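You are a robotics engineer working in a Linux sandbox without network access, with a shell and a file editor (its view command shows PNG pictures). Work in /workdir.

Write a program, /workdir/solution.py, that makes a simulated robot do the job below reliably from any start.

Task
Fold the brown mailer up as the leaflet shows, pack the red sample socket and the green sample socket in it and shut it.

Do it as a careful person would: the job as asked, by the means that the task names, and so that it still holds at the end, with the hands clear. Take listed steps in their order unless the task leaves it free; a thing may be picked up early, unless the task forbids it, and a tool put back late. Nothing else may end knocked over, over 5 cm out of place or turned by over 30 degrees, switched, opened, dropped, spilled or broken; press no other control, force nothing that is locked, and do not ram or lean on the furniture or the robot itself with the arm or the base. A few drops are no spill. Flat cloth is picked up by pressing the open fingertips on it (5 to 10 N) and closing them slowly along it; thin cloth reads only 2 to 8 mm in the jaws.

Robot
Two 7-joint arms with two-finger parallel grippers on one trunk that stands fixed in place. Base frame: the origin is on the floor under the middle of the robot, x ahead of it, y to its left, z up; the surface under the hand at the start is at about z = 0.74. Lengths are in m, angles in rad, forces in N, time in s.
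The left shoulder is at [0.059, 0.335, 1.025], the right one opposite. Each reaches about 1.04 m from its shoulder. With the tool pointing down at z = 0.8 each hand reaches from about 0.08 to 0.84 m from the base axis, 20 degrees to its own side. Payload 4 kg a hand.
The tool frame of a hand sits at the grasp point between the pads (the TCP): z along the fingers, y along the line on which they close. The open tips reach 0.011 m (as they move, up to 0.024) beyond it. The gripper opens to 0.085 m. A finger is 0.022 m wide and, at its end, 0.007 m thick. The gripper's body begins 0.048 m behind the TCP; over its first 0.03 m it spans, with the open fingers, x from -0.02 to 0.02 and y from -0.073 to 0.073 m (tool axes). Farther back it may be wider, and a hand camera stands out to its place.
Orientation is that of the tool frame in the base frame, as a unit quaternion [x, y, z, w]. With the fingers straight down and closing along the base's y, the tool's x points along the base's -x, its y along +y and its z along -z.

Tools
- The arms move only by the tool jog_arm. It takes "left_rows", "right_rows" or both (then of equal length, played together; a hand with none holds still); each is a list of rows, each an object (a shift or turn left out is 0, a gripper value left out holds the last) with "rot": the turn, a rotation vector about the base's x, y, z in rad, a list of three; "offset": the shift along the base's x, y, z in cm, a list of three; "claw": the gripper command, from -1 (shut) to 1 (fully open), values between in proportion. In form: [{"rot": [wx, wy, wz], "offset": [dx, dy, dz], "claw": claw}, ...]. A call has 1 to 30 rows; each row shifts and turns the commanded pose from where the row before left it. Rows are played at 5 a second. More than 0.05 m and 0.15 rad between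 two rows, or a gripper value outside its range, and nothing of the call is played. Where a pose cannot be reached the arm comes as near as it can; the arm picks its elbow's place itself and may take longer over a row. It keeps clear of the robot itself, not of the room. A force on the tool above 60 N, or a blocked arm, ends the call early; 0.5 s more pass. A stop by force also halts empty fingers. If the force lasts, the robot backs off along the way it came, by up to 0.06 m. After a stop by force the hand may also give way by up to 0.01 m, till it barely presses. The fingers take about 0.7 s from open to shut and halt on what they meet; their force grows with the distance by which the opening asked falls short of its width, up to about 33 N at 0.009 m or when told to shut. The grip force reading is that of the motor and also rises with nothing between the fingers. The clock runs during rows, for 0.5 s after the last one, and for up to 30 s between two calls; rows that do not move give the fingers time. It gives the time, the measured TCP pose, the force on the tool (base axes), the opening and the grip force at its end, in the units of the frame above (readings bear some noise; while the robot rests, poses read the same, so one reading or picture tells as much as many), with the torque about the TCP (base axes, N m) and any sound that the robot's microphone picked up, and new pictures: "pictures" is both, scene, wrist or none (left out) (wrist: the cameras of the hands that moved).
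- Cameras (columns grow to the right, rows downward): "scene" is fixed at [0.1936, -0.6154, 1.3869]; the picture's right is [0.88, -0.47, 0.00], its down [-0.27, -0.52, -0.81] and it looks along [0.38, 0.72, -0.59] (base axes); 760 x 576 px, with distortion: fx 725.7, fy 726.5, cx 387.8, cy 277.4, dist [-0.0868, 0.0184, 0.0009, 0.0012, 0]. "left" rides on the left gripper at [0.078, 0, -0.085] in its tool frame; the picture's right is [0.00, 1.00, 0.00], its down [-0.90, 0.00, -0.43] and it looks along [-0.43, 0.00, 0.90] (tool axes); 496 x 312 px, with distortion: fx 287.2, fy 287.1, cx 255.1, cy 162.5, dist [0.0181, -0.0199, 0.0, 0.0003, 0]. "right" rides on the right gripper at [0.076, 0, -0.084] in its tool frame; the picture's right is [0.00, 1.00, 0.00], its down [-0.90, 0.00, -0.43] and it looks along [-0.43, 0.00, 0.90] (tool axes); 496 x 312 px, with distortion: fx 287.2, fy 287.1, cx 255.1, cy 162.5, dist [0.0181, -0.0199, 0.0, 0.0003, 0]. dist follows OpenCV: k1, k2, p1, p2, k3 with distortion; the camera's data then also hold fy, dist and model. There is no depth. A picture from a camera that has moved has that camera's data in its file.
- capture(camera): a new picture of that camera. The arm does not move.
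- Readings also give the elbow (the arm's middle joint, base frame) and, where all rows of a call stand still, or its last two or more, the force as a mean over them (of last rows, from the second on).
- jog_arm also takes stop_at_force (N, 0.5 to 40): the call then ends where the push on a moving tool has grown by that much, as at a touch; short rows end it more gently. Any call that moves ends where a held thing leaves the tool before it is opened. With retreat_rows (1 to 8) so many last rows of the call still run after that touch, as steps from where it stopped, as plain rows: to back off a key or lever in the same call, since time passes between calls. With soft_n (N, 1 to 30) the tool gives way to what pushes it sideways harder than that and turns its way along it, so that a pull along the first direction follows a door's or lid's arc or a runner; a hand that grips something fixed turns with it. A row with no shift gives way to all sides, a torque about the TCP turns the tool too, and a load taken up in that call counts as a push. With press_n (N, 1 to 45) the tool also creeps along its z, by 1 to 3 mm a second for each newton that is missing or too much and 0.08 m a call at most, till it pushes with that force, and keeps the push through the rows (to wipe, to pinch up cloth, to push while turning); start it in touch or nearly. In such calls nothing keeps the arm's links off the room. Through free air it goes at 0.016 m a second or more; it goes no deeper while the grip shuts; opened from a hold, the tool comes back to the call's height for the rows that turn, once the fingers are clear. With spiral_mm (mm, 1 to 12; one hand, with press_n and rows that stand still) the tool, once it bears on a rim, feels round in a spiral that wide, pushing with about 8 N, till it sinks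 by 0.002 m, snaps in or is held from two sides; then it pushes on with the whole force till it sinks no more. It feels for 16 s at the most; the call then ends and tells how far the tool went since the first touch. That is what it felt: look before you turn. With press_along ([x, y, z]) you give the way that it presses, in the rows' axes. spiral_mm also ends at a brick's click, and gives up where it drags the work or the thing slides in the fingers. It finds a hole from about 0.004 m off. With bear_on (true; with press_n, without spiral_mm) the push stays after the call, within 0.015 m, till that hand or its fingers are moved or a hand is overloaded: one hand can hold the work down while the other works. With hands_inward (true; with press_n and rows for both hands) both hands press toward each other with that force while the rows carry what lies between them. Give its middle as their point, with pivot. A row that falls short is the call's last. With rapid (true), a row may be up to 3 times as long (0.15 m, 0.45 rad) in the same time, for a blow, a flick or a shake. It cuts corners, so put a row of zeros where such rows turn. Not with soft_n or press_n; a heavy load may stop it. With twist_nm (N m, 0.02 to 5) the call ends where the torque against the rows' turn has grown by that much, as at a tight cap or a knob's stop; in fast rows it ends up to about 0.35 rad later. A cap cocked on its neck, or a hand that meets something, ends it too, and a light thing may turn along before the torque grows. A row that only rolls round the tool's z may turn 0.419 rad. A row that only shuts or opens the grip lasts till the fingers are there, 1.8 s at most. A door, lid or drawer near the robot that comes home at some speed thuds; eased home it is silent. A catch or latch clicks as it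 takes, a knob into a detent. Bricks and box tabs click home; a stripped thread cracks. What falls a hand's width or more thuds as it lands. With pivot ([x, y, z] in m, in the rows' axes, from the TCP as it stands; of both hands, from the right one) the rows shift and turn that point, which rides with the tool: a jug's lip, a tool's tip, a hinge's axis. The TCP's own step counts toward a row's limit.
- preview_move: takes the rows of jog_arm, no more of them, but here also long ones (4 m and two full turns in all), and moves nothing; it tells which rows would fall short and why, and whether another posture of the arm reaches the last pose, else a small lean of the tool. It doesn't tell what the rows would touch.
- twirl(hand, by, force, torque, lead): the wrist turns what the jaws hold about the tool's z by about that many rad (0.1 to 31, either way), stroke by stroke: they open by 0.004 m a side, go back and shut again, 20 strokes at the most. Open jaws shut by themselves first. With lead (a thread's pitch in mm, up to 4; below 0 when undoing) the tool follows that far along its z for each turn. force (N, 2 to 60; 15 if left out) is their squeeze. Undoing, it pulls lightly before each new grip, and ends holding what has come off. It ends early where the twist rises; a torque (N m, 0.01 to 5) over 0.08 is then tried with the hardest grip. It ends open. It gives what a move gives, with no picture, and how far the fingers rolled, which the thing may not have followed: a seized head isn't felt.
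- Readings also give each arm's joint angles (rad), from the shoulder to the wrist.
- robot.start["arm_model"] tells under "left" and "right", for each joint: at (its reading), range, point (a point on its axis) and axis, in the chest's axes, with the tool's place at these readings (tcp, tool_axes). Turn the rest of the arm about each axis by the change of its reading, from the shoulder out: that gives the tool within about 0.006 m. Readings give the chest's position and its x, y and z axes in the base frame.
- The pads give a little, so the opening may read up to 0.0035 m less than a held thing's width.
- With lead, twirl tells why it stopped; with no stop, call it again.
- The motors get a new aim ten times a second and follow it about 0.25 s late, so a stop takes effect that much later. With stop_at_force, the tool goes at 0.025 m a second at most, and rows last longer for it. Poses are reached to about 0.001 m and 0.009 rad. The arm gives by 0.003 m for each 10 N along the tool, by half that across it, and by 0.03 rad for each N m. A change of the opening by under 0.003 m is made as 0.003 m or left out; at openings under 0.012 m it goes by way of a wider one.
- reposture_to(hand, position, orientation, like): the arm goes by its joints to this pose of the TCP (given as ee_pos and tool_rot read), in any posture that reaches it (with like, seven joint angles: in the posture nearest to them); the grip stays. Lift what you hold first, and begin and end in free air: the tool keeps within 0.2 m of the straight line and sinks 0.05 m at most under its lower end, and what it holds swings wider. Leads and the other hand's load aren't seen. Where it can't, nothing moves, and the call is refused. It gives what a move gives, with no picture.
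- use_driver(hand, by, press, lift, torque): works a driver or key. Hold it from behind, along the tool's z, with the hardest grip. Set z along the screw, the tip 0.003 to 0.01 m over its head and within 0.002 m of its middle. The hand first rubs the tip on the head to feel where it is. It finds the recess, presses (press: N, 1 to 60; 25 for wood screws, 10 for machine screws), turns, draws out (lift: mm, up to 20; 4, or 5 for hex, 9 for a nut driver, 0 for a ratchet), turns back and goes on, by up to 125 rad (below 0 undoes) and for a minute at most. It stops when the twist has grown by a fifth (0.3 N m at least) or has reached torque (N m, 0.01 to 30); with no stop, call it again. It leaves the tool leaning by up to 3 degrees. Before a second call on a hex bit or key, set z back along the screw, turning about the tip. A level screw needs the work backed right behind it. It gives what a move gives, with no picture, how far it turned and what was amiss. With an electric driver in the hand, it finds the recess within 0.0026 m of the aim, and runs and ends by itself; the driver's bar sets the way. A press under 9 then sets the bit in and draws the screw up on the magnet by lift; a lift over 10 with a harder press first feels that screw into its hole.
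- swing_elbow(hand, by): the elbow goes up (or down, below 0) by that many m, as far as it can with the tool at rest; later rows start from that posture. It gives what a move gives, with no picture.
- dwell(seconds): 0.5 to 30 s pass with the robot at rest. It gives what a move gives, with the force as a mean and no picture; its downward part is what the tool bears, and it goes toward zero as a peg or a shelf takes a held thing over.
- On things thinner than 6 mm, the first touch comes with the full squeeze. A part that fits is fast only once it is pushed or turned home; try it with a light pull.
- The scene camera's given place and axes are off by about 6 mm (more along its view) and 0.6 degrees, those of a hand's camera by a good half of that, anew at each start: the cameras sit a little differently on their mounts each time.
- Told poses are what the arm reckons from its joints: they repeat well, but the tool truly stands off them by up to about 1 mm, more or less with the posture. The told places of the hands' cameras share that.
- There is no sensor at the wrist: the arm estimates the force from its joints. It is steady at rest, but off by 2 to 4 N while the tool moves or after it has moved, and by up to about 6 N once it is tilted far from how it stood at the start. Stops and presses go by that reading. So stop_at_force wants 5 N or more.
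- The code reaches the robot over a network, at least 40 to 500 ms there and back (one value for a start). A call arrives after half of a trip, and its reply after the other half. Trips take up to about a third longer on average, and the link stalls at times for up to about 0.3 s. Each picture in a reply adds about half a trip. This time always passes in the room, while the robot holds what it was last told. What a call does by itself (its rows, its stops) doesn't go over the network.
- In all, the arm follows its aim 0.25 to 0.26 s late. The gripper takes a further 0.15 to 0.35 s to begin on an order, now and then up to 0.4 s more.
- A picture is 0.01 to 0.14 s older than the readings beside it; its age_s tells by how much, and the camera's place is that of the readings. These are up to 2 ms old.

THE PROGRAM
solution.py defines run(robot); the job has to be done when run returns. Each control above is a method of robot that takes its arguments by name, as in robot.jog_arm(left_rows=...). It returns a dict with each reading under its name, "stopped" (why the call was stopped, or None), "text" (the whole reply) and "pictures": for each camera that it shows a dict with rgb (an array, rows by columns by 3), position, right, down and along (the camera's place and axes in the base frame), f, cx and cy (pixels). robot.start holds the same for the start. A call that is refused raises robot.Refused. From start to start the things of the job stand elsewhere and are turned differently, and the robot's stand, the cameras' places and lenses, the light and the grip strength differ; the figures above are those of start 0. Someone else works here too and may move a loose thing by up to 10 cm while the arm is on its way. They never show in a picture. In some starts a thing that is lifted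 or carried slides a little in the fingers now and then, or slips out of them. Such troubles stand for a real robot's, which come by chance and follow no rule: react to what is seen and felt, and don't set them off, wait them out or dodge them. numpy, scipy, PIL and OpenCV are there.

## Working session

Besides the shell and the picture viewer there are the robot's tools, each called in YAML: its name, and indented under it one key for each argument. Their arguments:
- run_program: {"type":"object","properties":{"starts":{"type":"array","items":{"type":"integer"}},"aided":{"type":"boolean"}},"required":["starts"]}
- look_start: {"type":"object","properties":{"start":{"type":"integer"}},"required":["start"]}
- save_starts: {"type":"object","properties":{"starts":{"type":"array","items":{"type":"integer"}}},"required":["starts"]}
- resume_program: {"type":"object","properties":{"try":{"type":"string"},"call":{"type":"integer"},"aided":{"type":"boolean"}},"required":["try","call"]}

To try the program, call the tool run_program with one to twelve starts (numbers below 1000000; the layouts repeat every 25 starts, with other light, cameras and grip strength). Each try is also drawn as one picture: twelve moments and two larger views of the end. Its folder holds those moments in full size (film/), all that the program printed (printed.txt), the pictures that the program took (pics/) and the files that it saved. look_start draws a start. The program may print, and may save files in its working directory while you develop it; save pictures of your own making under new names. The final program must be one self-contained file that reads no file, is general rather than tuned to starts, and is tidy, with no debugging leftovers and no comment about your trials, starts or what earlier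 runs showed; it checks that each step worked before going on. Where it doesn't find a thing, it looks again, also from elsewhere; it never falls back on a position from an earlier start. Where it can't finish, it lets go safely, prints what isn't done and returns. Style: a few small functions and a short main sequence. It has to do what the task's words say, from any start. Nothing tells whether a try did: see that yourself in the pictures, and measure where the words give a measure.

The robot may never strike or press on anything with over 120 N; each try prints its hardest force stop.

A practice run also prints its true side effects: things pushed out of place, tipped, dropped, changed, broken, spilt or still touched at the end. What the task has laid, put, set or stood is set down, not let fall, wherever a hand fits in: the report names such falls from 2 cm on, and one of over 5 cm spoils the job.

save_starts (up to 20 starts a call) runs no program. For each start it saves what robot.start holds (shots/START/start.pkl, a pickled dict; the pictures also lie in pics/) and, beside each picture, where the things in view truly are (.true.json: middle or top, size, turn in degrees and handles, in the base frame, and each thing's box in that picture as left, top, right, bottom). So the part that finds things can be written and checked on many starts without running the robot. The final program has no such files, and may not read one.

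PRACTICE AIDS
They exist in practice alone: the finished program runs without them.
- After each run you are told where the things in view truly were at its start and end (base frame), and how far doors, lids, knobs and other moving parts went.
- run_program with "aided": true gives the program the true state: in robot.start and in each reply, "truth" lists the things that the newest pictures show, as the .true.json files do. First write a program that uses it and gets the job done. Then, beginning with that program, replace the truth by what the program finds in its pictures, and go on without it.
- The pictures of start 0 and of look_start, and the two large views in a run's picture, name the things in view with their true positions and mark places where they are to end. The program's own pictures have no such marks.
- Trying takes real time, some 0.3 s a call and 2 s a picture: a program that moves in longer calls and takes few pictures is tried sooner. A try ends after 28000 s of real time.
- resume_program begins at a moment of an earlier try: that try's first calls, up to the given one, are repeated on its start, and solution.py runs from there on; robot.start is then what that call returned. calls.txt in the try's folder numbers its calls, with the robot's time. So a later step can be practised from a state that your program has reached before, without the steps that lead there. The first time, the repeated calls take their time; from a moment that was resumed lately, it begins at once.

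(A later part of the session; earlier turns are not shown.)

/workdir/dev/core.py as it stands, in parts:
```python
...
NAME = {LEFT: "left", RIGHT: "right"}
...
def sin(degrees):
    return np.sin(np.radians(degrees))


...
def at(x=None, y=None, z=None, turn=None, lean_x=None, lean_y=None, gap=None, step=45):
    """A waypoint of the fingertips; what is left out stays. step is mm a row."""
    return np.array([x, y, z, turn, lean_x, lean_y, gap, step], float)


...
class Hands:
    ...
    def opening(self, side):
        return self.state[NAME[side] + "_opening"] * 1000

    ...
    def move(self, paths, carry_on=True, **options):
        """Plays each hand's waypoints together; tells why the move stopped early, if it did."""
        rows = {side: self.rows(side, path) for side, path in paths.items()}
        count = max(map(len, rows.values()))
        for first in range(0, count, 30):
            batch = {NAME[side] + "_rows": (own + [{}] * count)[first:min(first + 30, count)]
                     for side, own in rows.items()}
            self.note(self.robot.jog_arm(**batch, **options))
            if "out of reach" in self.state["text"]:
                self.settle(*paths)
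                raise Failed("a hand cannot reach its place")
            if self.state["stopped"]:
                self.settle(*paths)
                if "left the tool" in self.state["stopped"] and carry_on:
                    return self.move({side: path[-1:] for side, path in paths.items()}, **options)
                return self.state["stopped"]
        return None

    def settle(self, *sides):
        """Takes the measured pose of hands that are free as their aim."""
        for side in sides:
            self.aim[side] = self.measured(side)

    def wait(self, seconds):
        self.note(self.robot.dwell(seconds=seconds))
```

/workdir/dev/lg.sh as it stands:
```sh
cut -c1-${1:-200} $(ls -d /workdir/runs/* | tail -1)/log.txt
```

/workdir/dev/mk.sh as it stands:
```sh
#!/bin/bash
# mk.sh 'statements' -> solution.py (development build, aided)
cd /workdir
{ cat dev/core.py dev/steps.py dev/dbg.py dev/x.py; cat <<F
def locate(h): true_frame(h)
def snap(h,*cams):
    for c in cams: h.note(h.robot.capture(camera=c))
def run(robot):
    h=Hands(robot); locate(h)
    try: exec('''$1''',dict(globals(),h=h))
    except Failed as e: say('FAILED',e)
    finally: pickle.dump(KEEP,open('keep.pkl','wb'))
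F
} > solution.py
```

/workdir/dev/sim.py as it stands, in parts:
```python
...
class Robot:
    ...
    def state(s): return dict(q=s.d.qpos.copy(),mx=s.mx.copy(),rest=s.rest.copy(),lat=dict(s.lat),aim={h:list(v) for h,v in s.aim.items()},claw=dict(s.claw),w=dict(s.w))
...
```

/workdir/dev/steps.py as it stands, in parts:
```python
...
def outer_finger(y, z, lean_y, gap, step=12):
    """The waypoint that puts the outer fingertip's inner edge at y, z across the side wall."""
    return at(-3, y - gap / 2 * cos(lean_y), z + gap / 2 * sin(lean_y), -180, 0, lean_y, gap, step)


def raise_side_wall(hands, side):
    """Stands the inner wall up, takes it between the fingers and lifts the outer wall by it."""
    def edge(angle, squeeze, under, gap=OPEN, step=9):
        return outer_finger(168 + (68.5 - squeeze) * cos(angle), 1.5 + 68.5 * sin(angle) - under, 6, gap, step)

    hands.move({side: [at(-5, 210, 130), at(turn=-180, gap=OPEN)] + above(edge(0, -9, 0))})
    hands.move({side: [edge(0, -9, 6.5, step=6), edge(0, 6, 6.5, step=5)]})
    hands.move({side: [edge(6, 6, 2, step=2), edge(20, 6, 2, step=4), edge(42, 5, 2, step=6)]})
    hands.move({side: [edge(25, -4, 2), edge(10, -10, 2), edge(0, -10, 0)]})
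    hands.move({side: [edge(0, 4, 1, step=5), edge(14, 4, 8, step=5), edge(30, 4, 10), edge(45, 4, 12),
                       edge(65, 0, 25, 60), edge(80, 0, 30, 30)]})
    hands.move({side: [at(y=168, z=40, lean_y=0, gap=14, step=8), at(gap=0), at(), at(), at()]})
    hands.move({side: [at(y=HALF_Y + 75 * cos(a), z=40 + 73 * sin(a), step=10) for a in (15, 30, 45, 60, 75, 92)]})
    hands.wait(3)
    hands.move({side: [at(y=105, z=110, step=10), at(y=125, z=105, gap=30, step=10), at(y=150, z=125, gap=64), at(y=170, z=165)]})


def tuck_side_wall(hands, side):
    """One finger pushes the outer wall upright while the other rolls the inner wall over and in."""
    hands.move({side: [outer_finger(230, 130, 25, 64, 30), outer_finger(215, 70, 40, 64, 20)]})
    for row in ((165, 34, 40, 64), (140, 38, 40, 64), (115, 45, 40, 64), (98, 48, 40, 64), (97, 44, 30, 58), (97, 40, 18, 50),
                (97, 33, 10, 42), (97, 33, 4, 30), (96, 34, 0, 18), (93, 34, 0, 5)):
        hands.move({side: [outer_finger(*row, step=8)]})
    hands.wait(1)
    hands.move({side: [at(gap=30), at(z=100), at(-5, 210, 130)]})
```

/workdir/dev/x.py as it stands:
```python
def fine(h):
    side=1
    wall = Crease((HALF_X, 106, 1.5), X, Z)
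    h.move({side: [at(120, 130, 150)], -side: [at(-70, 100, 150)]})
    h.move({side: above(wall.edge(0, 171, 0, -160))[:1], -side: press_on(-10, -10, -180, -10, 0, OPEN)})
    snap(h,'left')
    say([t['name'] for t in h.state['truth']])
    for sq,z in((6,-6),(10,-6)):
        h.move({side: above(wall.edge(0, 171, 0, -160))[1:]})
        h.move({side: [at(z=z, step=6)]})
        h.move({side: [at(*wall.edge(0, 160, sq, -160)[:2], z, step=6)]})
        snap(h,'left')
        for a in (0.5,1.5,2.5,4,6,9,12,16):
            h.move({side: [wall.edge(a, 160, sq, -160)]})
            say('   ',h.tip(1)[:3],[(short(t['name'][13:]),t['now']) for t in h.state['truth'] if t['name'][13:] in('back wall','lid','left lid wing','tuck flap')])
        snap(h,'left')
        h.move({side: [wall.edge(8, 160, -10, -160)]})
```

```bash
cd /workdir; dev/mk.sh 'hold_floor(h,-1); snap(h,"scene"); raise_side_wall(h,1); snap(h,"scene","left"); tuck_side_wall(h,1); snap(h,"scene","left"); let_floor_go(h,-1); hold_floor(h,1); snap(h,"scene"); locate(h); raise_side_wall(h,-1); tuck_side_wall(h,-1); let_floor_go(h,1); snap(h,"scene","left","right")'; cat dev/sim.py; cat dev/loc.py; cat dev/sheet.py dev/cam.py
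```

```text
"""Local replica: floating compliant grippers + creased mailer. Emulates the robot API (no pictures)."""
import numpy as np, mujoco, cv2
from scipy.spatial.transform import Rotation as Rot
Z=0.740
class Refused(Exception): pass
def prism(name,pts,t=1.5):
    return f'<mesh name="{name}" vertex="'+' '.join(f'{x/1e3} {y/1e3} {z/1e3}' for x,y in pts for z in(-t,t))+'"/>'
def rect(x0,x1,y0,y1): return [(x0,y0),(x1,y0),(x1,y1),(x0,y1)]
P={}  # name: parent, hinge point, axis, outline, hinge length
P['front wall']=('base',(-54,0),(0,1,0),rect(-123,-54,-90,90),180)
P['back wall']=('base',(54,0),(0,-1,0),rect(54,123,-90,90),180)
P['lid']=('back wall',(123,0),(0,-1,0),rect(123,228,-82,82),164)
P['tuck flap']=('lid',(228,0),(0,-1,0),[(228,-77.5),(270,-77.5),(284,-71.6),(290,-57.5),(290,57.5),(284,71.6),(270,77.5),(228,77.5)],155)
for n,s in(('left',1),('right',-1)):
    for e,k in(('front',-1),('back',1)):
        P[f'{n} {e} ear']=(e+' wall',(k*90,s*90),(s,0,0),[(k*x,s*y) for x,y in[(57.5,90),(120.5,90),(119,114),(105,139.5),(57.5,139.5)]],63)
    P[n+' lid wing']=('lid',(175,s*82),(s,0,0),[(x,s*y) for x,y in[(126,82),(127,91),(137,114),(152,132),(170,142),(200,142),(221,83)]],95)
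    P[n+' outer wall']=('base',(0,s*93.3),(s,0,0),rect(-55,55,s*93.3,s*162.3),108)
    P[n+' wall top']=(n+' outer wall',(0,s*162.3),(s,0,0),rect(-51,51,s*162.3,s*169.1),102)
    P[n+' inner wall']=(n+' wall top',(0,s*169.1),(s,0,0),rect(-49,49,s*169.1,s*236.5),98)
def hand(h,col):
    g=lambda n,t,size,pos,extra='':f'<geom name="{h}.{n}" class="hand" type="{t}" size="{size}" pos="{pos}" {extra}/>'
    x=f'<body name="{h}" gravcomp="1"><freejoint name="{h}"/><inertial pos="0 0 0" mass="1.5" diaginertia=".01 .01 .01"/><site name="{h}"/>'
    x+='<body gravcomp="1">'+g('palm','box','.0195 .035 .03','0 0 -.078')+g('cyl','cylinder','.0375 .03','0 0 -.125')+g('wrist','cylinder','.046 .1','0 0 -.25',f'rgba="{col}"')
    x+=g('box','box','.011 .015 .0185','-.044 0 -.1015')+g('cam','box','.018 .018 .0165','.08 0 -.1015')+g('camarm','box','.02 .012 .006','.05 0 -.112')+g('kcam','box','.0225 .046 .011','.0575 0 -.149',f'rgba="{col}"')+'</body>'
    for k,q in(('a','1 0 0 0'),('b','0 0 0 1')):
        J=lambda n:f'<joint name="{h}{k}{n}" axis="1 0 0" armature=".002" damping=".02"/>'
        x+=f'<body quat="{q}"><body pos="0 .0132 -.0775" gravcomp="1">{J(0)}'+g(k+'link','box','.0195 .005 .031','0 .0185 .022','euler="-40 0 0"')
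        x+=f'<body pos="0 .037 .044" gravcomp="1">{J(1)}'+g(k+'pad','box','.011 .0033 .01875','0 -.0044 .02577','friction="0.7" priority="1" rgba=".1 .1 .1 1"')+g(k+'plate','box','.011 .0032 .018','0 .002 .0205')+g(k+'knuckle','box','.014 .0135 .0075','0 .008 -.003')+'</body></body>'
        x+=f'<body pos="0 .0306 -.0835" gravcomp="1">{J(2)}'+g(k+'driver','box','.0195 .02 .006','0 .016 -.002')+f'<body pos="0 .0315 -.0036" gravcomp="1">{J(3)}'+g(k+'coupler','box','.0195 .006 .026','0 .003 .022','euler="-7 0 0"')+'</body></body></body>'
    x+=f'</body><body name="{h}T" mocap="true"><site name="{h}T"/></body>'
    eq=''.join(f'<joint joint1="{h}{k}{n}" joint2="{h}a0" polycoef="0 {c} 0 0 0" solref=".003 1" solimp=".99 .999 .001"/>' for k,n,c in[('a',1,-1),('a',2,1),('a',3,0),('b',0,1),('b',1,-1),('b',2,1),('b',3,0)])
    act=''.join(f'<position site="{h}" refsite="{h}T" gear="{" ".join("1" if j==i else "0" for j in range(6))}" kp="{kp}"/>' for i,kp in enumerate((1700,1700,3000,33,33,33)))
    act+=f'<position joint="{h}a0" kp="40" forcerange="-3.6 3.6"/>'
    return x,eq,act
def q_of(w): return np.arctan2(37,44)-np.arcsin(np.clip((w*500+7.7-13.2)/57.49,-1,1))
def w_of(q): return (13.2+57.49*np.sin(np.arctan2(37,44)-q)-7.7)/500
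class Robot:
    Refused=Refused
    def __init__(s,c=(0.39,0.028),yaw=0,socks=((137,225,20),(221,-252,-55)),mu=0.5,msock=0.12,stiff=1.0,angles=None):
        s.stiff=stiff
        mesh=prism('base',rect(-54,54,-93.3,93.3))
        def body(n,o):
            nonlocal mesh
            x=''
            for k,(par,p,ax,out,L) in P.items():
                if par!=n: continue
                mesh+=prism(k,[(a-p[0],b-p[1]) for a,b in out])
                x+=f'<body name="{k}" pos="{(p[0]-o[0])/1e3} {(p[1]-o[1])/1e3} 0"><joint name="{k}" axis="{ax[0]} {ax[1]} 0" range="-100 178" stiffness="1" damping=".004" armature="2e-5"/><geom name="{k}" class="card" mesh="{k}"/>{body(k,p)}</body>'
            return x
        b=body('base',(0,0)); hs=[hand('left','.9 .9 1 1'),hand('right','1 .9 .9 1')]
        Rm=Rot.from_euler('z',yaw,degrees=True); sk=''
        for n,(x,y,a),col in zip(('red','green'),socks,('1 0 0 1','0 .6 0 1')):
            p=Rm.apply([x/1e3,y/1e3,0])+[c[0],c[1],Z+.0282+(0.003 if abs(x)<50 and abs(y)<80 else 0)]
            sk+=f'<body name="{n}" pos="{p[0]} {p[1]} {p[2]}" euler="0 0 {a+yaw}"><freejoint/><geom name="{n}" type="box" size=".025 .025 .028" rgba="{col}" mass="{msock}"/><geom name="{n}g" type="box" size=".007 .008 .008" pos=".032 0 -.01" mass=".001"/></body>'
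        p=Rm.apply([0,0,0])+[c[0],c[1],Z+.0015]
        xml=f'''<mujoco><option timestep="0.001" integrator="implicitfast" cone="elliptic" impratio="10"/>
<default><geom friction="{mu}" solref=".004 1" solimp=".99 .998 .001"/><default class="card"><geom type="mesh" density="170" rgba=".75 .58 .38 1"/></default>
<default class="hand"><geom contype="2" conaffinity="1" mass=".02" rgba=".3 .3 .3 1"/></default></default><asset>{mesh}</asset>
<worldbody><geom name="table" type="plane" size="2 2 .1" pos="0 0 {Z}" rgba=".8 .8 .72 1"/>
<body name="base" pos="{p[0]} {p[1]} {p[2]}" euler="0 0 {yaw}"><freejoint/><geom name="base" class="card" mesh="base"/>{b}</body>{sk}{hs[0][0]}{hs[1][0]}</worldbody>
<contact>{"".join(f'<exclude body1="{n} outer wall" body2="{n} inner wall"/>' for n in("left","right"))}
{"".join(f'<exclude body1="{n} {a}" body2="{b}"/>' for n in("left","right") for a,b in(("outer wall","front wall"),("outer wall","back wall"),("inner wall","base"),("lid wing","back wall")))}</contact>
<equality>{hs[0][1]}{hs[1][1]}</equality><actuator>{hs[0][2]}{hs[1][2]}</actuator></mujoco>'''
        s.m=m=mujoco.MjModel.from_xml_string(xml); s.d=d=mujoco.MjData(m)
        s.hq=np.array([m.joint(k).qposadr[0] for k in P]); s.hj=np.array([m.joint(k).id for k in P]); s.L=np.array([v[4]*(.25 if 'top' in k or 'inner' in k else 1) for k,v in P.items()])/180*stiff
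        s.mx=np.full(len(P),13.0); s.rest=np.zeros(len(P)); s.lat={}
        s.cmd={}; s.claw={}; s.bear={}; s.ix={'left':0,'right':1}
        for h,y in(('left',.24),('right',-.2)):
            s.cmd[h]=[np.array([.45,y,1.05]),Rot.from_quat([0,1,0,0])]; s.claw[h]=.085
            a=m.joint(h).qposadr[0]; d.qpos[a:a+7]=[.45,y,1.05,0,0,1,0]; v=m.joint(h).dofadr[0]; m.dof_damping[v:v+3]=90; m.dof_damping[v+3:v+6]=1
        s.aim={h:list(s.cmd[h]) for h in s.cmd}; s.w={h:.085 for h in s.cmd}
        for k,(a,mx) in (angles or {}).items():
            i=list(P).index(k); d.qpos[s.hq[i]]=np.radians(a); s.mx[i]=mx; s.rest[i]=.59*mx
        s.names=[m.geom(i).name for i in range(m.ngeom)]
        s.hg={h:[i for i,n in enumerate(s.names) if n.startswith(h+'.')] for h in s.cmd}
        s.other=[i for i,n in enumerate(s.names) if '.' not in n]
        s.near={}; s.hit={}; s.sound=''; s.film=[]; s.n=0
        for _ in range(20): s.tick()
        s.start=s.reply(None)
    def creases(s,dt):
        a=np.degrees(s.d.qpos[s.hq]); s.mx=np.maximum(s.mx,a)
        r0=.565*(s.mx-13); M=np.interp(s.mx,[13,25,90,140],[.33,.33,.24,.23])*s.L; rng=s.mx-r0
        s.rest=np.maximum(s.rest,a-rng)
        s.rest+=np.where(a>18,np.maximum(.59*a-s.rest,0)*dt/2.,0)*np.clip((a-13)/40,0,1)
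        s.rest=np.minimum(s.rest,a+rng*1.0)
        s.m.jnt_stiffness[s.hj]=M/np.radians(rng); s.m.qpos_spring[s.hq]=np.radians(s.rest)
        K=list(P)
        for n in('left','right'):
            i=[K.index(n+k) for k in(' outer wall',' wall top',' inner wall')]
            if n not in s.lat:
                b=s.d.body('base'); w=s.d.body(n+' inner wall'); sg=1 if n=='left' else -1
                t=b.xmat.reshape(3,3).T@(w.xpos+w.xmat.reshape(3,3)@[0,sg*.0674,0]-b.xpos)
                if .0852<sg*t[1]<.092 and t[2]<.006 and a[i].sum()>200: s.lat[n]=1; s.sound+=' A click.'
            if n in s.lat:
                s.m.jnt_stiffness[s.hj[i]]=8; s.m.qpos_spring[s.hq[i]]=np.pi/2
    def tick(s):
        for h,i in s.ix.items():
            s.d.mocap_pos[i]=s.aim[h][0]; s.d.mocap_quat[i]=s.aim[h][1].as_quat()[[3,0,1,2]]
            s.w[h]+=np.clip(s.claw[h]-s.w[h],-.0012,.0012); s.d.ctrl[7*i+6]=q_of(s.w[h])+(.03 if s.w[h]<1e-4 else 0) if s.w[h]>1e-4 else q_of(0)
        s.creases(.01); mujoco.mj_step(s.m,s.d,10); s.n+=1
        if s.n%10==0: s.clear()
    def clear(s):
        m,d=s.m,s.d; f=np.zeros(6)
        for i,c in enumerate(d.contact):
            a,b=s.names[c.geom1],s.names[c.geom2]
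            if '.' in b: a,b=b,a
            if '.' in a:
                mujoco.mj_contactForce(m,d,i,f); k=(a,b); s.hit[k]=max(s.hit.get(k,0),f[0])
        X=d.geom_xpos; rb=m.geom_rbound
        for A,B,lim in((s.hg['left']+s.hg['right'],s.other,.008),(s.hg['left'],s.hg['right'],.03)):
            D=np.linalg.norm(X[A][:,None]-X[B][None],axis=2)-rb[A][:,None]-rb[B][None]
            if B is s.other: D[:,0]=X[A][:,2]-Z-rb[A]
            for i,j in zip(*np.nonzero(D<lim)):
                a,b=s.names[A[i]],s.names[B[j]]
                if B is s.other and a.endswith(('pad','plate')): continue
                x=mujoco.mj_geomDistance(m,d,A[i],B[j],lim,None)
                if x<lim:
                    if x==0: continue
                    k=(a,b) if B is s.other else('left','right')
                    if B is not s.other and x<s.near.get(k,1): s.pair=a[5:]+'/'+b[6:]
                    s.near[k]=min(s.near.get(k,1),x)
    def pose(s,h):
        b=s.d.body(h); return b.xpos.copy(),Rot.from_quat(b.xquat[[1,2,3,0]])
    def force(s,h):
        v=s.m.joint(h).dofadr[0]; return s.d.qfrc_constraint[v:v+3].copy()
    def angle(s,k): return float(np.degrees(s.d.joint(k).qpos[0]))
    def truth(s):
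        out=[]
        for k,n,off in(('base','brown mailer',-90),('red','red sample socket',-90),('green','green sample socket',-90)):
            p,R=s.pose(k); M=R.as_matrix()
            out.append(dict(name=n,centre=list(p),yaw=np.degrees(np.arctan2(M[1,0],M[0,0]))+off,tilt=round(np.degrees(np.arccos(np.clip(M[2,2],-1,1))))))
        return out+[dict(name='brown mailer '+k,now=s.angle(k)) for k in P]
    def reply(s,stopped):
        r=dict(stopped=stopped,text=(stopped or '')+s.sound,clock=round(s.d.time,1),truth=s.truth(),pictures={}); s.sound=''
        for h in s.cmd:
            p,R=s.pose(h); r[h+'_ee_pos']=list(p); r[h+'_tool_rot']=list(R.as_quat()); r[h+'_ft_force']=list(s.force(h)); r[h+'_opening']=w_of(s.d.joint(h+'a0').qpos[0])
            r[h+'_joint angles']=[0,0,0,0,0,0,2.7]
            r[h+'_gripper_force']=abs(s.d.actuator_force[7*s.ix[h]+6])*9
        return r
    def dwell(s,seconds):
        for _ in range(int(seconds*100)): s.tick()
        return s.reply(None)
    def capture(s,camera): return dict(truth=s.truth(),pictures={})
    def jog_arm(s,left_rows=None,right_rows=None,pictures=None,stop_at_force=None,press_n=None,bear_on=False,press_along=None,**kw):
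        rows={h:r for h,r in(('left',left_rows),('right',right_rows)) if r}; n=len(next(iter(rows.values()))); assert n<=30 and not kw
        f0={h:s.force(h) for h in rows}; stop=None
        for i in range(n):
            T=20; seg={}
            for h,r in rows.items():
                o=np.array(r[i].get('offset',[0,0,0]))/100; w=np.array(r[i].get('rot',[0,0,0.]))
                if np.linalg.norm(o)>.05 or np.linalg.norm(w)>.15: raise Refused(f'row {o} {w}')
                if 'claw' in r[i]:
                    c=(r[i]['claw']+1)/2*.085
                    if not o.any() and not w.any(): T=max(T,int(abs(c-s.claw[h])/.0012)+25)
                    s.claw[h]=c
                if stop_at_force: T=max(T,int(np.linalg.norm(o)/.00025))
                seg[h]=(o,w)
            for t in range(T):
                for h,(o,w) in seg.items():
                    s.aim[h]=[s.aim[h][0]+o/T,Rot.from_rotvec(w/T)*s.aim[h][1] if w.any() else s.aim[h][1]]
                    if press_n:
                        u=np.array(press_along,float) if press_along else s.aim[h][1].apply([0,0,1]); s.aim[h][0]=s.aim[h][0]+u*np.clip((press_n+s.force(h)@u)*2e-5,-3e-4,3e-4)
                s.tick()
                for h,(o,w) in seg.items():
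                    F=s.force(h)
                    if np.linalg.norm(F)>60: stop='force 60 N'
                    if stop_at_force and o.any() and -(F-f0[h])@o/np.linalg.norm(o)>stop_at_force: stop='touch'
                if stop: break
            if stop:
                for h in rows: s.aim[h]=list(s.pose(h))
                break
        for _ in range(55): s.tick()
        return s.reply(stop)
    def contacts(s):
        sh=lambda n:n.replace('left','L').replace('right','R').replace(' wall','').replace(' ','')
        t=' '.join(f'{sh(a)}>{sh(b)}:{f:.0f}N' for (a,b),f in s.hit.items() if f>.3 and not a.endswith('pad'))
        near={}
        for (a,b),x in s.near.items():
            if s.hit.get((a,b),0)<=.3:
                k=(a.replace('.a','.').replace('.b','.') if not a.endswith('box') else a,b); near[k]=min(near.get(k,1),x)
        t+=' '+' '.join(f'{sh(a)}~{sh(b)}:{x*1e3:.0f}' for (a,b),x in near.items())
        if ('left','right') in s.near: t+=' '+s.pair
        s.hit={}; s.near={}
        return t.strip()
    def draw(s,az=200,el=30,dist=.75,look=(0.03,0,.07),W=400,H=320,f=700):
        c=s.pose('base')[0]+look; a,e=np.radians([az,el]); u=-np.array([np.cos(a)*np.cos(e),np.sin(a)*np.cos(e),np.sin(e)])
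        r=np.cross(u,[0,0,1]); r/=np.linalg.norm(r); dn=np.cross(u,r)
        X,Y=np.meshgrid((np.arange(W)-W/2)/f,(np.arange(H)-H/2)/f); V=u+X[...,None]*r+Y[...,None]*dn; V/=np.linalg.norm(V,axis=2,keepdims=True)
        g=np.zeros(W*H,np.int32); D=np.zeros(W*H); N=np.zeros(W*H*3)
        mujoco.mj_multiRay(s.m,s.d,c-u*dist,V.ravel(),None,True,-1,g,D,N,W*H,10)
        sh=.55+.45*np.abs(N.reshape(-1,3)@np.array([.45,.25,.85])); im=(s.m.geom_rgba[g,:3]*sh[:,None]*255).reshape(H,W,3); g=g.reshape(H,W)
        im[1:][g[1:]!=g[:-1]]*=.5; im[:,1:][g[:,1:]!=g[:,:-1]]*=.5
        return np.clip(im[...,::-1],0,255).astype(np.uint8).copy()
    def state(s): return dict(q=s.d.qpos.copy(),mx=s.mx.copy(),rest=s.rest.copy(),lat=dict(s.lat),aim={h:list(v) for h,v in s.aim.items()},claw=dict(s.claw),w=dict(s.w))
    def restore(s,t):
        s.d.qpos[:]=t['q']; s.mx=t['mx'].copy(); s.rest=t['rest'].copy(); s.lat=dict(t['lat']); s.aim={h:list(v) for h,v in t['aim'].items()}; s.claw=dict(t['claw']); s.w=dict(t['w'])
        for _ in range(5): s.tick()
        s.start=s.reply(None)
def sheet(ims,cols=4,f='v/a.png'):
    ims=list(ims)
    while len(ims)%cols: ims.append(ims[0]*0)
    cv2.imwrite(f,np.vstack([np.hstack(ims[i:i+cols]) for i in range(0,len(ims),cols)]))
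"""loc.py 'python statements' [from_state] [to_state] : runs steps in the replica"""
import sys,os; sys.path.insert(0,'/workdir/dev'); os.chdir('/workdir')
import sim
for f in('core','steps','dbg'): exec(open(f'dev/{f}.py').read())
LOG=sys.stdout
kw=eval(os.environ.get('KW','{}')); r=sim.Robot(**kw); h=Hands(r)
if len(sys.argv)>2 and sys.argv[2]!='-':
    st,hd=pickle.load(open(f'/tmp/st_{sys.argv[2]}.pkl','rb')); r.restore(st); h=Hands(r); h.heading=hd
    for s in NAME: h.aim[s]=(r.aim[NAME[s]][0]*1000,r.aim[NAME[s]][1]); h.gap[s]=r.claw[NAME[s]]*1000
    for t in r.truth():
        if 'now' in t: LAST[t['name']]=t['now']
else: h.heading={1:-180,-1:180}
def locate(h): true_frame(h)
locate(h)
try: exec(sys.argv[1])
finally:
    if len(sys.argv)>3: pickle.dump((r.state(),h.heading),open(f'/tmp/st_{sys.argv[3]}.pkl','wb'))
    if FILM: sim.sheet(eval('FILM'+os.environ.get('SEL','[-12:]')))
import sys,glob,pickle,cv2,numpy as np
# sheet.py [run] cams cols scale [from:to]
run=sys.argv[1]; run=sorted(glob.glob('runs/*'))[int(run)] if run.startswith('-') else glob.glob(f'runs/{int(run):03d}_*')[0]
cams=sys.argv[2].split(','); cols=int(sys.argv[3]); sc=float(sys.argv[4])
fs=[f for f in sorted(glob.glob(run+'/pics/*.png')) if any(f.endswith('_'+c+'.png') for c in cams) and '/000_' not in f]
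if len(sys.argv)>5: fs=eval('fs['+sys.argv[5]+']') if ':' in sys.argv[5] else [fs[int(i)] for i in sys.argv[5].split(',')]
ims=[]
for f in fs:
    im=cv2.imread(f); H=int(312*sc); W=int(496*sc)
    k=min(H/im.shape[0],W/im.shape[1]); im=cv2.resize(im,None,fx=k,fy=k,interpolation=cv2.INTER_AREA if k<1 else cv2.INTER_CUBIC)
    o=np.zeros((H,W,3),np.uint8); o[:im.shape[0],:im.shape[1]]=im[:H,:W]
    cv2.putText(o,f.split('/')[-1][:-4],(4,16),0,0.5,(0,0,255),2); ims.append(o)
while len(ims)%cols: ims.append(ims[0]*0)
cv2.imwrite('v/a.png',np.vstack([np.hstack(ims[i:i+cols]) for i in range(0,len(ims),cols)]))
print(run,len(fs))
import numpy as np, cv2
def project(pic,P):
    P=np.asarray(P,float); d=P-pic['position']
    z=d@pic['along']; x=(d@pic['right'])/z; y=(d@pic['down'])/z
    k1,k2,p1,p2,k3=pic['dist']; r2=x*x+y*y; g=1+k1*r2+k2*r2*r2+k3*r2**3
    xd=x*g+2*p1*x*y+p2*(r2+2*x*x); yd=y*g+p1*(r2+2*y*y)+2*p2*x*y
    return np.stack([pic['f']*xd+pic['cx'],pic['fy']*yd+pic['cy']],-1)
def ortho(pic,c,a,xr,yr,res,z=0.743):
    xs=np.arange(xr[0],xr[1],res); ys=np.arange(yr[0],yr[1],res)
    X,Y=np.meshgrid(xs,ys,indexing='ij')
    P=np.stack([c[0]+np.cos(a)*X-np.sin(a)*Y,c[1]+np.sin(a)*X+np.cos(a)*Y,np.full_like(X,z)],-1)
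    uv=project(pic,P).astype(np.float32)
    return cv2.remap(pic['rgb'],uv[...,0],uv[...,1],cv2.INTER_CUBIC)
```

resume_program:
  try: "022_start0"
  call: 51
  aided: true

```text
start 0: the program ran to its end; ended at 286 s after 63 calls; force stops 0; side effects: none; picture: runs/024_start0/film.png
truly, at the start (base frame, m): brown mailer middle [0.39, 0.028, 0.741], turned -89.0 degrees; red sample socket middle [0.523, 0.255, 0.768], turned -69.0 degrees; brown mailer inside top [0.394, 0.028, 0.743], turned -89.0 degrees; green sample socket middle [0.615, -0.22, 0.768], turned -145.0 degrees; socket lid middle [0.526, 0.257, 0.794], turned to -0.0 degrees (shut 0.0, open 115.0); brown mailer left back ear middle [0.475, 0.143, 0.741], turned to 0.0 degrees (shut 90.0, open 0.0); brown mailer left inner wall middle [0.387, 0.231, 0.741], turned to 0.0 degrees (shut 90.0, open 0.0); brown mailer left wall top middle [0.387, 0.193, 0.741], turned to 0.0 degrees (shut 90.0, open 0.0); brown mailer left lid wing middle [0.564, 0.138, 0.741], turned to 0.0 degrees (shut 90.0, open 0.0); brown mailer left outer wall middle [0.388, 0.156, 0.741], turned to -0.0 degrees (shut 90.0, open 0.0); yellow plug middle [0.444, 0.392, 0.746], turned 90.0 degrees; brown mailer right wall top middle [0.393, -0.138, 0.741], turned to 0.0 degrees (shut 90.0, open 0.0); brown mailer right inner wall middle [0.393, -0.175, 0.741], turned to 0.0 degrees (shut 90.0, open 0.0); brown mailer right outer wall middle [0.392, -0.1, 0.741], turned to -0.0 degrees (shut 90.0, open 0.0); brown mailer right back ear middle [0.479, -0.085, 0.741], turned to 0.0 degrees (shut 90.0, open 0.0); green plug middle [0.392, 0.392, 0.746], turned 90.0 degrees
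truly, at the end (base frame, m): brown mailer middle [0.397, 0.028, 0.741], turned -89.0 degrees; red sample socket middle [0.523, 0.255, 0.768], turned -69.0 degrees; brown mailer inside top [0.401, 0.028, 0.743], turned -89.0 degrees; green sample socket middle [0.615, -0.22, 0.768], turned -145.0 degrees; brown mailer left inner wall middle [0.393, 0.184, 0.818], turned to 94.0 degrees (shut 90.0, open 0.0); brown mailer left wall top middle [0.393, 0.178, 0.784], turned to -47.6 degrees (shut 90.0, open 0.0); brown mailer left lid wing middle [0.479, 0.137, 0.859], turned to 1.1 degrees (shut 90.0, open 0.0); brown mailer right lid wing middle [0.484, -0.078, 0.859], turned to 0.1 degrees (shut 90.0, open 0.0); brown mailer left outer wall middle [0.394, 0.148, 0.763], turned to 38.8 degrees (shut 90.0, open 0.0); brown mailer right inner wall middle [0.401, -0.175, 0.742], turned to 0.2 degrees (shut 90.0, open 0.0); brown mailer left front ear middle [0.356, 0.119, 0.779], turned to 85.2 degrees (shut 90.0, open 0.0); brown mailer right wall top middle [0.4, -0.138, 0.742], turned to -0.4 degrees (shut 90.0, open 0.0); brown mailer left back ear middle [0.435, 0.121, 0.78], turned to 84.9 degrees (shut 90.0, open 0.0); socket lid middle [0.526, 0.257, 0.794], turned to -0.0 degrees (shut 0.0, open 115.0); brown mailer right front ear middle [0.361, -0.065, 0.779], turned to 84.7 degrees (shut 90.0, open 0.0); brown mailer right back ear middle [0.439, -0.063, 0.78], turned to 84.3 degrees (shut 90.0, open 0.0)
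truly, parts that move: socket lid turns from 0 (shut) to 115 (open) degrees: -0 at the start, -0 to -0 on the way, -0 at the end; brown mailer left back ear turns from 90 (shut) to 0 (open) degrees: 0 at the start, 0 to 94.4 on the way, 84.9 at the end; brown mailer left inner wall turns from 90 (shut) to 0 (open) degrees: 0 at the start, 0 to 160.3 on the way, 94 at the end; brown mailer left wall top turns from 90 (shut) to 0 (open) degrees: 0 at the start, -126.4 to 14.7 on the way, -47.6 at the end; brown mailer left lid wing turns from 90 (shut) to 0 (open) degrees: 0 at the start, 0 to 1.3 on the way, 1.1 at the end; brown mailer left outer wall turns from 90 (shut) to 0 (open) degrees: -0 at the start, -0 to 91.4 on the way, 38.8 at the end; brown mailer right wall top turns from 90 (shut) to 0 (open) degrees: 0 at the start, -0.6 to 0 on the way, -0.4 at the end; brown mailer right inner wall turns from 90 (shut) to 0 (open) degrees: 0 at the start, 0 to 0.6 on the way, 0.2 at the end
```

```bash
cd /workdir; dev/lg.sh 260; python3 dev/sheet.py -1 scene,left,right 3 0.9
```

```text
#2 floor t=159 r(-6,210,130) F(3,-1,-1) j46,-109 M(0,0,1|0,0) Lbe=85 Lfe=85 Rbe=85 Rfe=85 
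#3 floor t=162 r(-3,39,4) F(-5,4,28) j22,-112 M(0,0,1|0,0) back=76 front=78 lid=2 
#5 _side_wa t=166 l(-3,204,16) F(-1,-2,0) j34,105 M(0,0,1|0,0) 
#6 _side_wa t=167 l(-3,194,4) F(2,7,10) j34,100 M(0,0,1|0,0) 
#7 _side_wa t=171 l(-3,177,50) F(3,6,4) j40,107 M(0,0,1|1,0) Linner=26 Lwalltop=15 
#8 _side_wa t=173 l(-3,205,6) F(0,0,-0) j34,103 M(0,0,1|1,0) Linner=8 Lwalltop=0 
#9 _side_wa t=176 l(-3,166,41) F(-1,1,-1) j41,106 M(0,0,1|1,0) Linner=49 Louter=12 Lwalltop=14 
#10 _side_wa t=179 l(-3,168,40) F(-1,-2,-1) j45,103 o3.2 M(0,1,1|0,0) Linner=65 
#11 _side_wa t=182 l(-3,93,112) F(2,2,-7) j58,104 o3.2 M(0,3,7|1,4) Lbe=89 Lfe=89 Linner=0 Louter=88 Lwalltop=-2 Router=4 
#12 wait t=185 M(0,3,7|1,4) 
#13 _side_wa t=188 l(-3,172,165) F(-0,-0,0) j62,118 M(0,3,1|1,0) Lfe=85 Linner=19 Lwalltop=2 Router=1 
#16 side_wal t=190 l(-4,191,91) F(-0,1,1) j37,143 M(0,3,1|1,0) Lbe=85 Louter=46 
#17 side_wal t=192 l(-3,142,55) F(2,1,0) j24,134 M(0,3,1|1,0) Linner=27 Louter=42 Lwalltop=4 
#18 side_wal t=193 l(-3,118,59) F(1,1,2) j21,130 M(0,3,1|1,0) Linner=43 Lwalltop=9 
#19 side_wal t=195 l(-3,99,71) F(-1,12,17) j19,126 o66.8 M(1,3,1|1,0) Linner=46 Louter=60 Lwalltop=-8 
#20 side_wal t=196 l(-2,77,79) F(-2,8,29) j17,123 M(1,3,1|1,0) Lbe=88 Lfe=88 Linner=53 Louter=84 Lwalltop=-44 
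#21 side_wal t=198 l(-2,74,67) F(0,4,25) j21,117 o52.5 M(1,3,1|1,0) Lbe=94 Lfe=95 Linner=114 Louter=91 Lwalltop=-108 
#22 side_wal t=199 l(-1,76,57) F(2,4,20) j28,111 o55.2 M(1,2,1|1,0) Lbe=88 Lfe=89 Linner=146 Louter=87 Lwalltop=-120 
#23 side_wal t=201 l(-1,77,52) F(1,3,32) j35,107 o55.2 M(1,2,1|1,0) Linner=157 Louter=90 Lwalltop=-126 
#24 side_wal t=202 l(-1,85,50) F(3,4,29) j41,105 o55.2 M(1,2,1|1,0) Louter=86 Lwalltop=-118 
#25 side_wal t=202 l(-1,91,48) F(2,3,25) j45,104 o55.2 M(1,2,1|1,0) Linner=160 Louter=82 Lwalltop=-111 
#26 side_wal t=203 l(-1,94,47) F(3,6,22) j45,104 o55.2 M(1,2,1|1,0) Lbe=86 Lfe=86 Louter=78 Lwalltop=-108 
#27 wait t=205 M(1,2,1|1,0) 
#29  t=219 l(-5,207,131) F(-1,0,0) j52,128 M(2,1,1|0,0) back=74 Linner=94 Lwalltop=-48 
#29 side_wal t=219 l(-5,207,131) F(-1,0,0) j52,128 M(2,1,1|0,0) 
#32 loor_go t=221 r(-4,208,143) F(0,-1,-0) j44,-91 M(2,1,1|0,0) Louter=39 
#34 floor t=230 l(-5,207,131) F(-1,-0,-1) j45,-104 M(2,1,1|0,0) 
#35 floor t=233 l(-3,36,4) F(-4,2,27) j19,-107 M(2,1,1|0,0) 
#38 _side_wa t=242 r(-1,201,28) F(1,0,1) j32,113 M(0,0,1|0,0) 
#39 _side_wa t=244 r(-2,187,12) F(1,-1,-0) j30,109 M(0,0,1|0,0) 
#40 _side_wa t=247 r(-1,171,63) F(1,-1,-0) j38,113 M(0,0,1|0,0) 
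#41 _side_wa t=250 r(-1,203,18) F(1,-0,1) j30,111 M(0,0,1|0,0) 
#42 _side_wa t=253 r(-1,163,54) F(0,-1,0) j39,113 M(0,0,1|0,0) 
#43 _side_wa t=255 r(-1,166,53) F(0,0,0) j45,110 M(0,0,1|0,0) 
#44 _side_wa t=258 r(-1,89,125) F(-0,-0,-0) j59,110 M(0,0,1|0,0) 
#45 wait t=262 M(0,0,1|0,0) 
#46 _side_wa t=264 r(-2,170,178) F(1,-2,1) j61,122 M(0,0,1|0,0) 
#47 side_wal t=266 r(-2,189,104) F(1,-0,2) j28,152 M(0,0,1|0,0) 
#48 side_wal t=268 r(-1,140,68) F(-0,0,0) j16,146 M(0,0,1|0,0) 
#49 side_wal t=269 r(-1,114,71) F(1,-0,2) j14,144 M(0,0,1|0,0) 
#50 side_wal t=271 r(-1,90,79) F(1,-0,-0) j13,141 M(1,-0,1|0,0) 
#51 side_wal t=272 r(-1,73,81) F(-1,-1,0) j12,139 M(1,-0,1|0,0) 
#52 side_wal t=273 r(-1,72,71) F(0,-1,0) j16,132 M(1,-0,1|0,0) 
#53 side_wal t=274 r(-1,73,61) F(1,0,0) j25,126 M(1,-0,1|0,0) 
#54 side_wal t=276 r(-1,76,50) F(0,-0,1) j31,120 M(1,-0,1|0,0) 
#55 side_wal t=277 r(-1,81,47) F(1,-0,0) j38,117 M(1,-0,1|0,0) 
#56 side_wal t=278 r(-1,87,47) F(1,-0,1) j42,114 M(1,-0,1|0,0) 
#57 side_wal t=279 r(-1,90,47) F(1,-0,-0) j42,115 M(1,-0,1|0,0) 
#58 wait t=281 M(1,-0,1|0,0) 
#59 side_wal t=284 r(-3,209,144) F(1,-0,2) j51,137 M(1,-0,1|0,0) 
#60 loor_go t=286 l(-6,207,131) F(0,-1,-1) j43,-85 M(1,-0,1|0,0) 
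runs/024_start0 10
```

View /workdir/v/a.png

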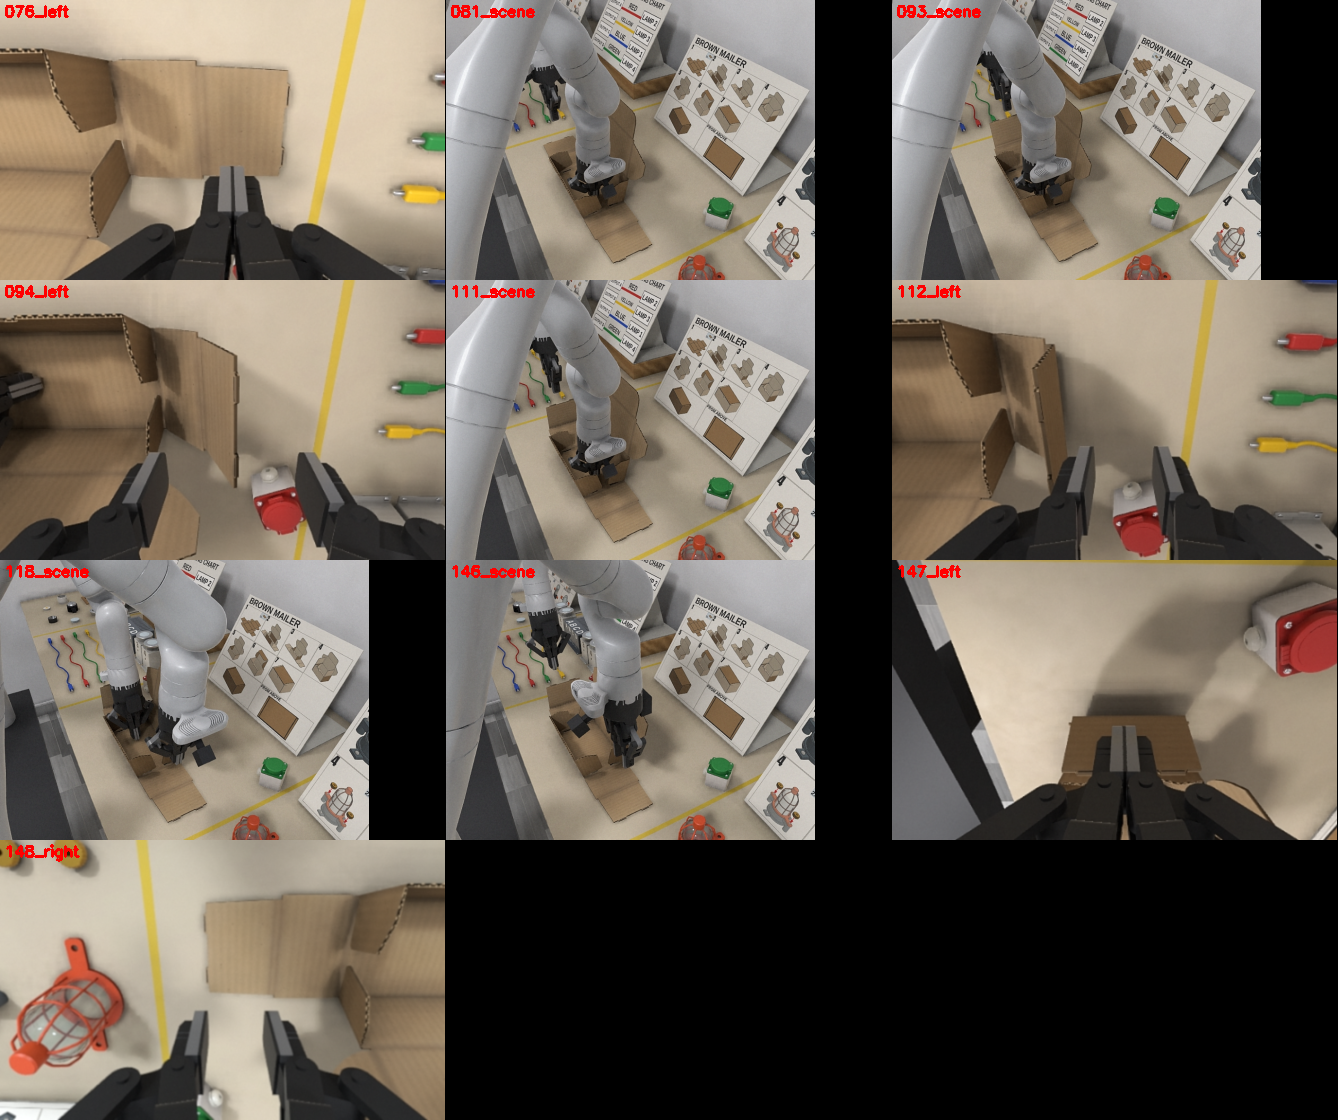

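```bash
cd /workdir; tail -n 42 runs/024_start0/calls.txt | cut -c1-260 | head -24; ls runs/024_start0
```

```text
73 199.4 s jog_arm
74 200.9 s jog_arm
75 201.6 s jog_arm
76 202.5 s jog_arm
77 203.2 s jog_arm
78 204.8 s dwell
79 217.4 s jog_arm
80 218.6 s jog_arm
81 218.6 s capture
82 218.7 s capture
83 221.2 s jog_arm
84 228.6 s jog_arm
85 230.4 s jog_arm
86 233.0 s jog_arm
87 233.1 s capture
88 239.7 s jog_arm
89 241.8 s jog_arm
90 243.6 s jog_arm
91 247.3 s jog_arm
92 249.5 s jog_arm
93 252.7 s jog_arm
94 254.8 s jog_arm
95 258.0 s jog_arm
96 261.5 s dwell
calls.txt
film
film.png
keep.pkl
log.txt
pics
printed.txt
solution.py
```

```bash
cd /workdir; ls /tmp/st_*; python3 - <<'E'
import re
s=open('dev/core.py').read()
s=s.replace('''            if self.state["stopped"]:
                self.settle(*paths)''','''            if self.state["stopped"]:
                self.settle(*NAME)''')
open('dev/core.py','w').write(s)
s=open('dev/steps.py').read()
i=s.index('def tuck_side_wall')
s=s[:i]+'''def tuck_side_wall(hands, side):
    """One finger rolls the inner wall over and in while the other pushes the outer wall upright."""
    hands.move({side: [outer_finger(225, 165, 0, 0, 40), outer_finger(225, 85, 5, 0, 30)]})
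    for row in ((205, 72, 25, 40), (170, 54, 40, 64), (140, 48, 40, 64), (115, 48, 40, 64), (98, 48, 40, 64), (97, 44, 30, 58), (97, 40, 18, 50),
                (97, 33, 10, 42), (97, 33, 4, 30), (96, 34, 0, 18), (93, 34, 0, 5)):
        hands.move({side: [outer_finger(*row, step=8)]})
    hands.wait(1)
    hands.move({side: [at(gap=max(30, hands.opening(side) + 10)), at(), at(z=100), at(-5, 210, 130)]})
'''
s=s.replace("z=40 + 73 * sin(a)","z=40 + 67 * sin(a)")
open('dev/steps.py','w').write(s)
E
python3 dev/loc.py "VIEW[0]=(180,10,.6,(0,.1,.07)); hold_floor(h,-1); raise_side_wall(h,1); tuck_side_wall(h,1)" e2 s1 | cut -c1-220
```

```text
/tmp/st_back.pkl
/tmp/st_e1.pkl
/tmp/st_e2.pkl
/tmp/st_front.pkl
/tmp/st_s1.pkl
#2 floor t=9 r(-5,210,130) F(0,-0,0) M(-0,-0,1|-0,0)  
#3 floor t=12 r(-3,40,5) F(-0,3,41) M(0,0,1|-0,0)  
#5 _side_wa t=20 l(-3,203,16) F(0,0,0) M(0,0,1|-0,0)  
#6 _side_wa t=22 l(-3,193,4) F(-0,9,12) M(0,0,1|-0,0)  
#7 _side_wa t=26 l(-3,176,51) F(-0,6,4) M(0,-0,1|0,0) Linner=38 Lwalltop=5  
#8 _side_wa t=28 l(-3,204,6) F(0,0,0) M(0,0,1|-0,0) Linner=15 Lwalltop=-0  
#9 _side_wa t=31 l(-3,165,41) F(0,1,0) M(0,0,1|-0,0) Linner=68 Lwalltop=9  
#10 _side_wa t=33 l(-3,169,40) F(-0,1,0) o3.0 M(0,0,1|-0,0) Linner=81  
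#11 _side_wa t=36 l(-3,93,109) F(-4,3,8) o2.9 M(0,0,1|-0,0) Lbe=91 Lfe=91 Linner=3 Louter=90 Lwalltop=-3  L.knuckle~Linner:5 L.link~Linner:8
#12 wait t=39 M(0,0,1|-0,0)  L.link~Linner:7 L.knuckle~Linner:4
#13 _side_wa t=41 l(-3,170,165) F(0,0,0) M(0,0,1|-0,0) Lbe=85 Lfe=83 Linner=43 Louter=51 Lwalltop=-0  L.link~Linner:7 L.knuckle~Linner:4
#14 side_wal t=43 l(-3,225,85) F(0,0,0) M(0,0,1|-0,0)  
#15 side_wal t=44 l(-3,187,80) F(0,0,0) M(0,0,1|-0,0)  
#16 side_wal t=46 l(-3,146,75) F(0,0,0) M(0,0,1|-0,0) Linner=59 Louter=57 Lwalltop=4  
#17 side_wal t=48 l(-3,116,69) F(-0,0,1) M(0,0,1|-0,0) Linner=80 Louter=64 Lwalltop=9  
#18 side_wal t=49 l(-3,91,69) F(-1,1,1) M(0,0,1|-0,0) Linner=89 Louter=66  
#19 side_wal t=50 l(-3,74,69) F(1,2,-0) M(0,0,1|-0,0) Lbe=88 Lfe=88 Linner=77 Louter=85 Lwalltop=6  
#20 side_wal t=51 l(-3,73,59) F(-1,2,0) M(0,0,1|-0,0) Linner=93 Lwalltop=8  
#21 side_wal t=52 l(-3,75,48) F(-1,2,0) M(0,0,1|-0,0) Linner=112  
#22 side_wal t=53 l(-3,76,37) F(-1,-1,1) M(0,0,1|-0,0) Linner=126 Louter=88 Lwalltop=10  R.coupler~lid:8
#23 side_wal t=54 l(-3,81,34) F(1,-1,1) M(0,0,1|-0,0) Linner=133 Louter=90 Lwalltop=17  R.coupler~lid:8 L.knuckle~Louter:7 L.knuckle~Ltop:7 L~R:27 bcoupler/box
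#24 side_wal t=54 l(-3,86,34) F(-1,-2,0) M(0,0,1|-0,0) Linner=126 Lwalltop=39  L.link~Louter:6 L.link~Ltop:5 L.knuckle~Louter:4 L.knuckle~Ltop:3 L.knuckle~Linner:7 R.coupler~lid:8 L~R:25 L.link~Linner:7 bcoupler/box
#25 side_wal t=55 l(-3,91,33) F(-2,1,-1) o9.6 M(-0,1,1|-0,0) back=82 Linner=90 Lwalltop=90  A click. L.link~Louter:6 L.link~Linner:6 L.knuckle~Louter:4 L.knuckle~Ltop:4 L.knuckle~Linner:4 R.coupler~lid:5 L~R:27 L.link~Lt
#26 wait t=56 M(-0,1,1|-0,0)  L.link~Louter:6 L.link~Ltop:6 L.knuckle~Louter:4 L.knuckle~Ltop:4 L.link~Linner:6 L.knuckle~Linner:4 R.coupler~front:7 R.driver~lid:5 R.coupler~lid:4
#27 side_wal t=58 l(-5,210,130) F(0,0,0) M(-0,1,1|-0,0)  L.knuckle~Louter:6 L.knuckle~Ltop:7 L.knuckle~Linner:7 R.coupler~front:7 R.coupler~lid:3 R.driver~lid:4 L~R:29 bcoupler/box
```

```bash
cd /workdir; dev/mk.sh 'hold_floor(h,-1); raise_side_wall(h,1); snap(h,"left"); tuck_side_wall(h,1); snap(h,"scene","left"); let_floor_go(h,-1); hold_floor(h,1); snap(h,"scene"); locate(h); raise_side_wall(h,-1); tuck_side_wall(h,-1); let_floor_go(h,1); snap(h,"scene","left","right")'
```

```text
(no output)
```

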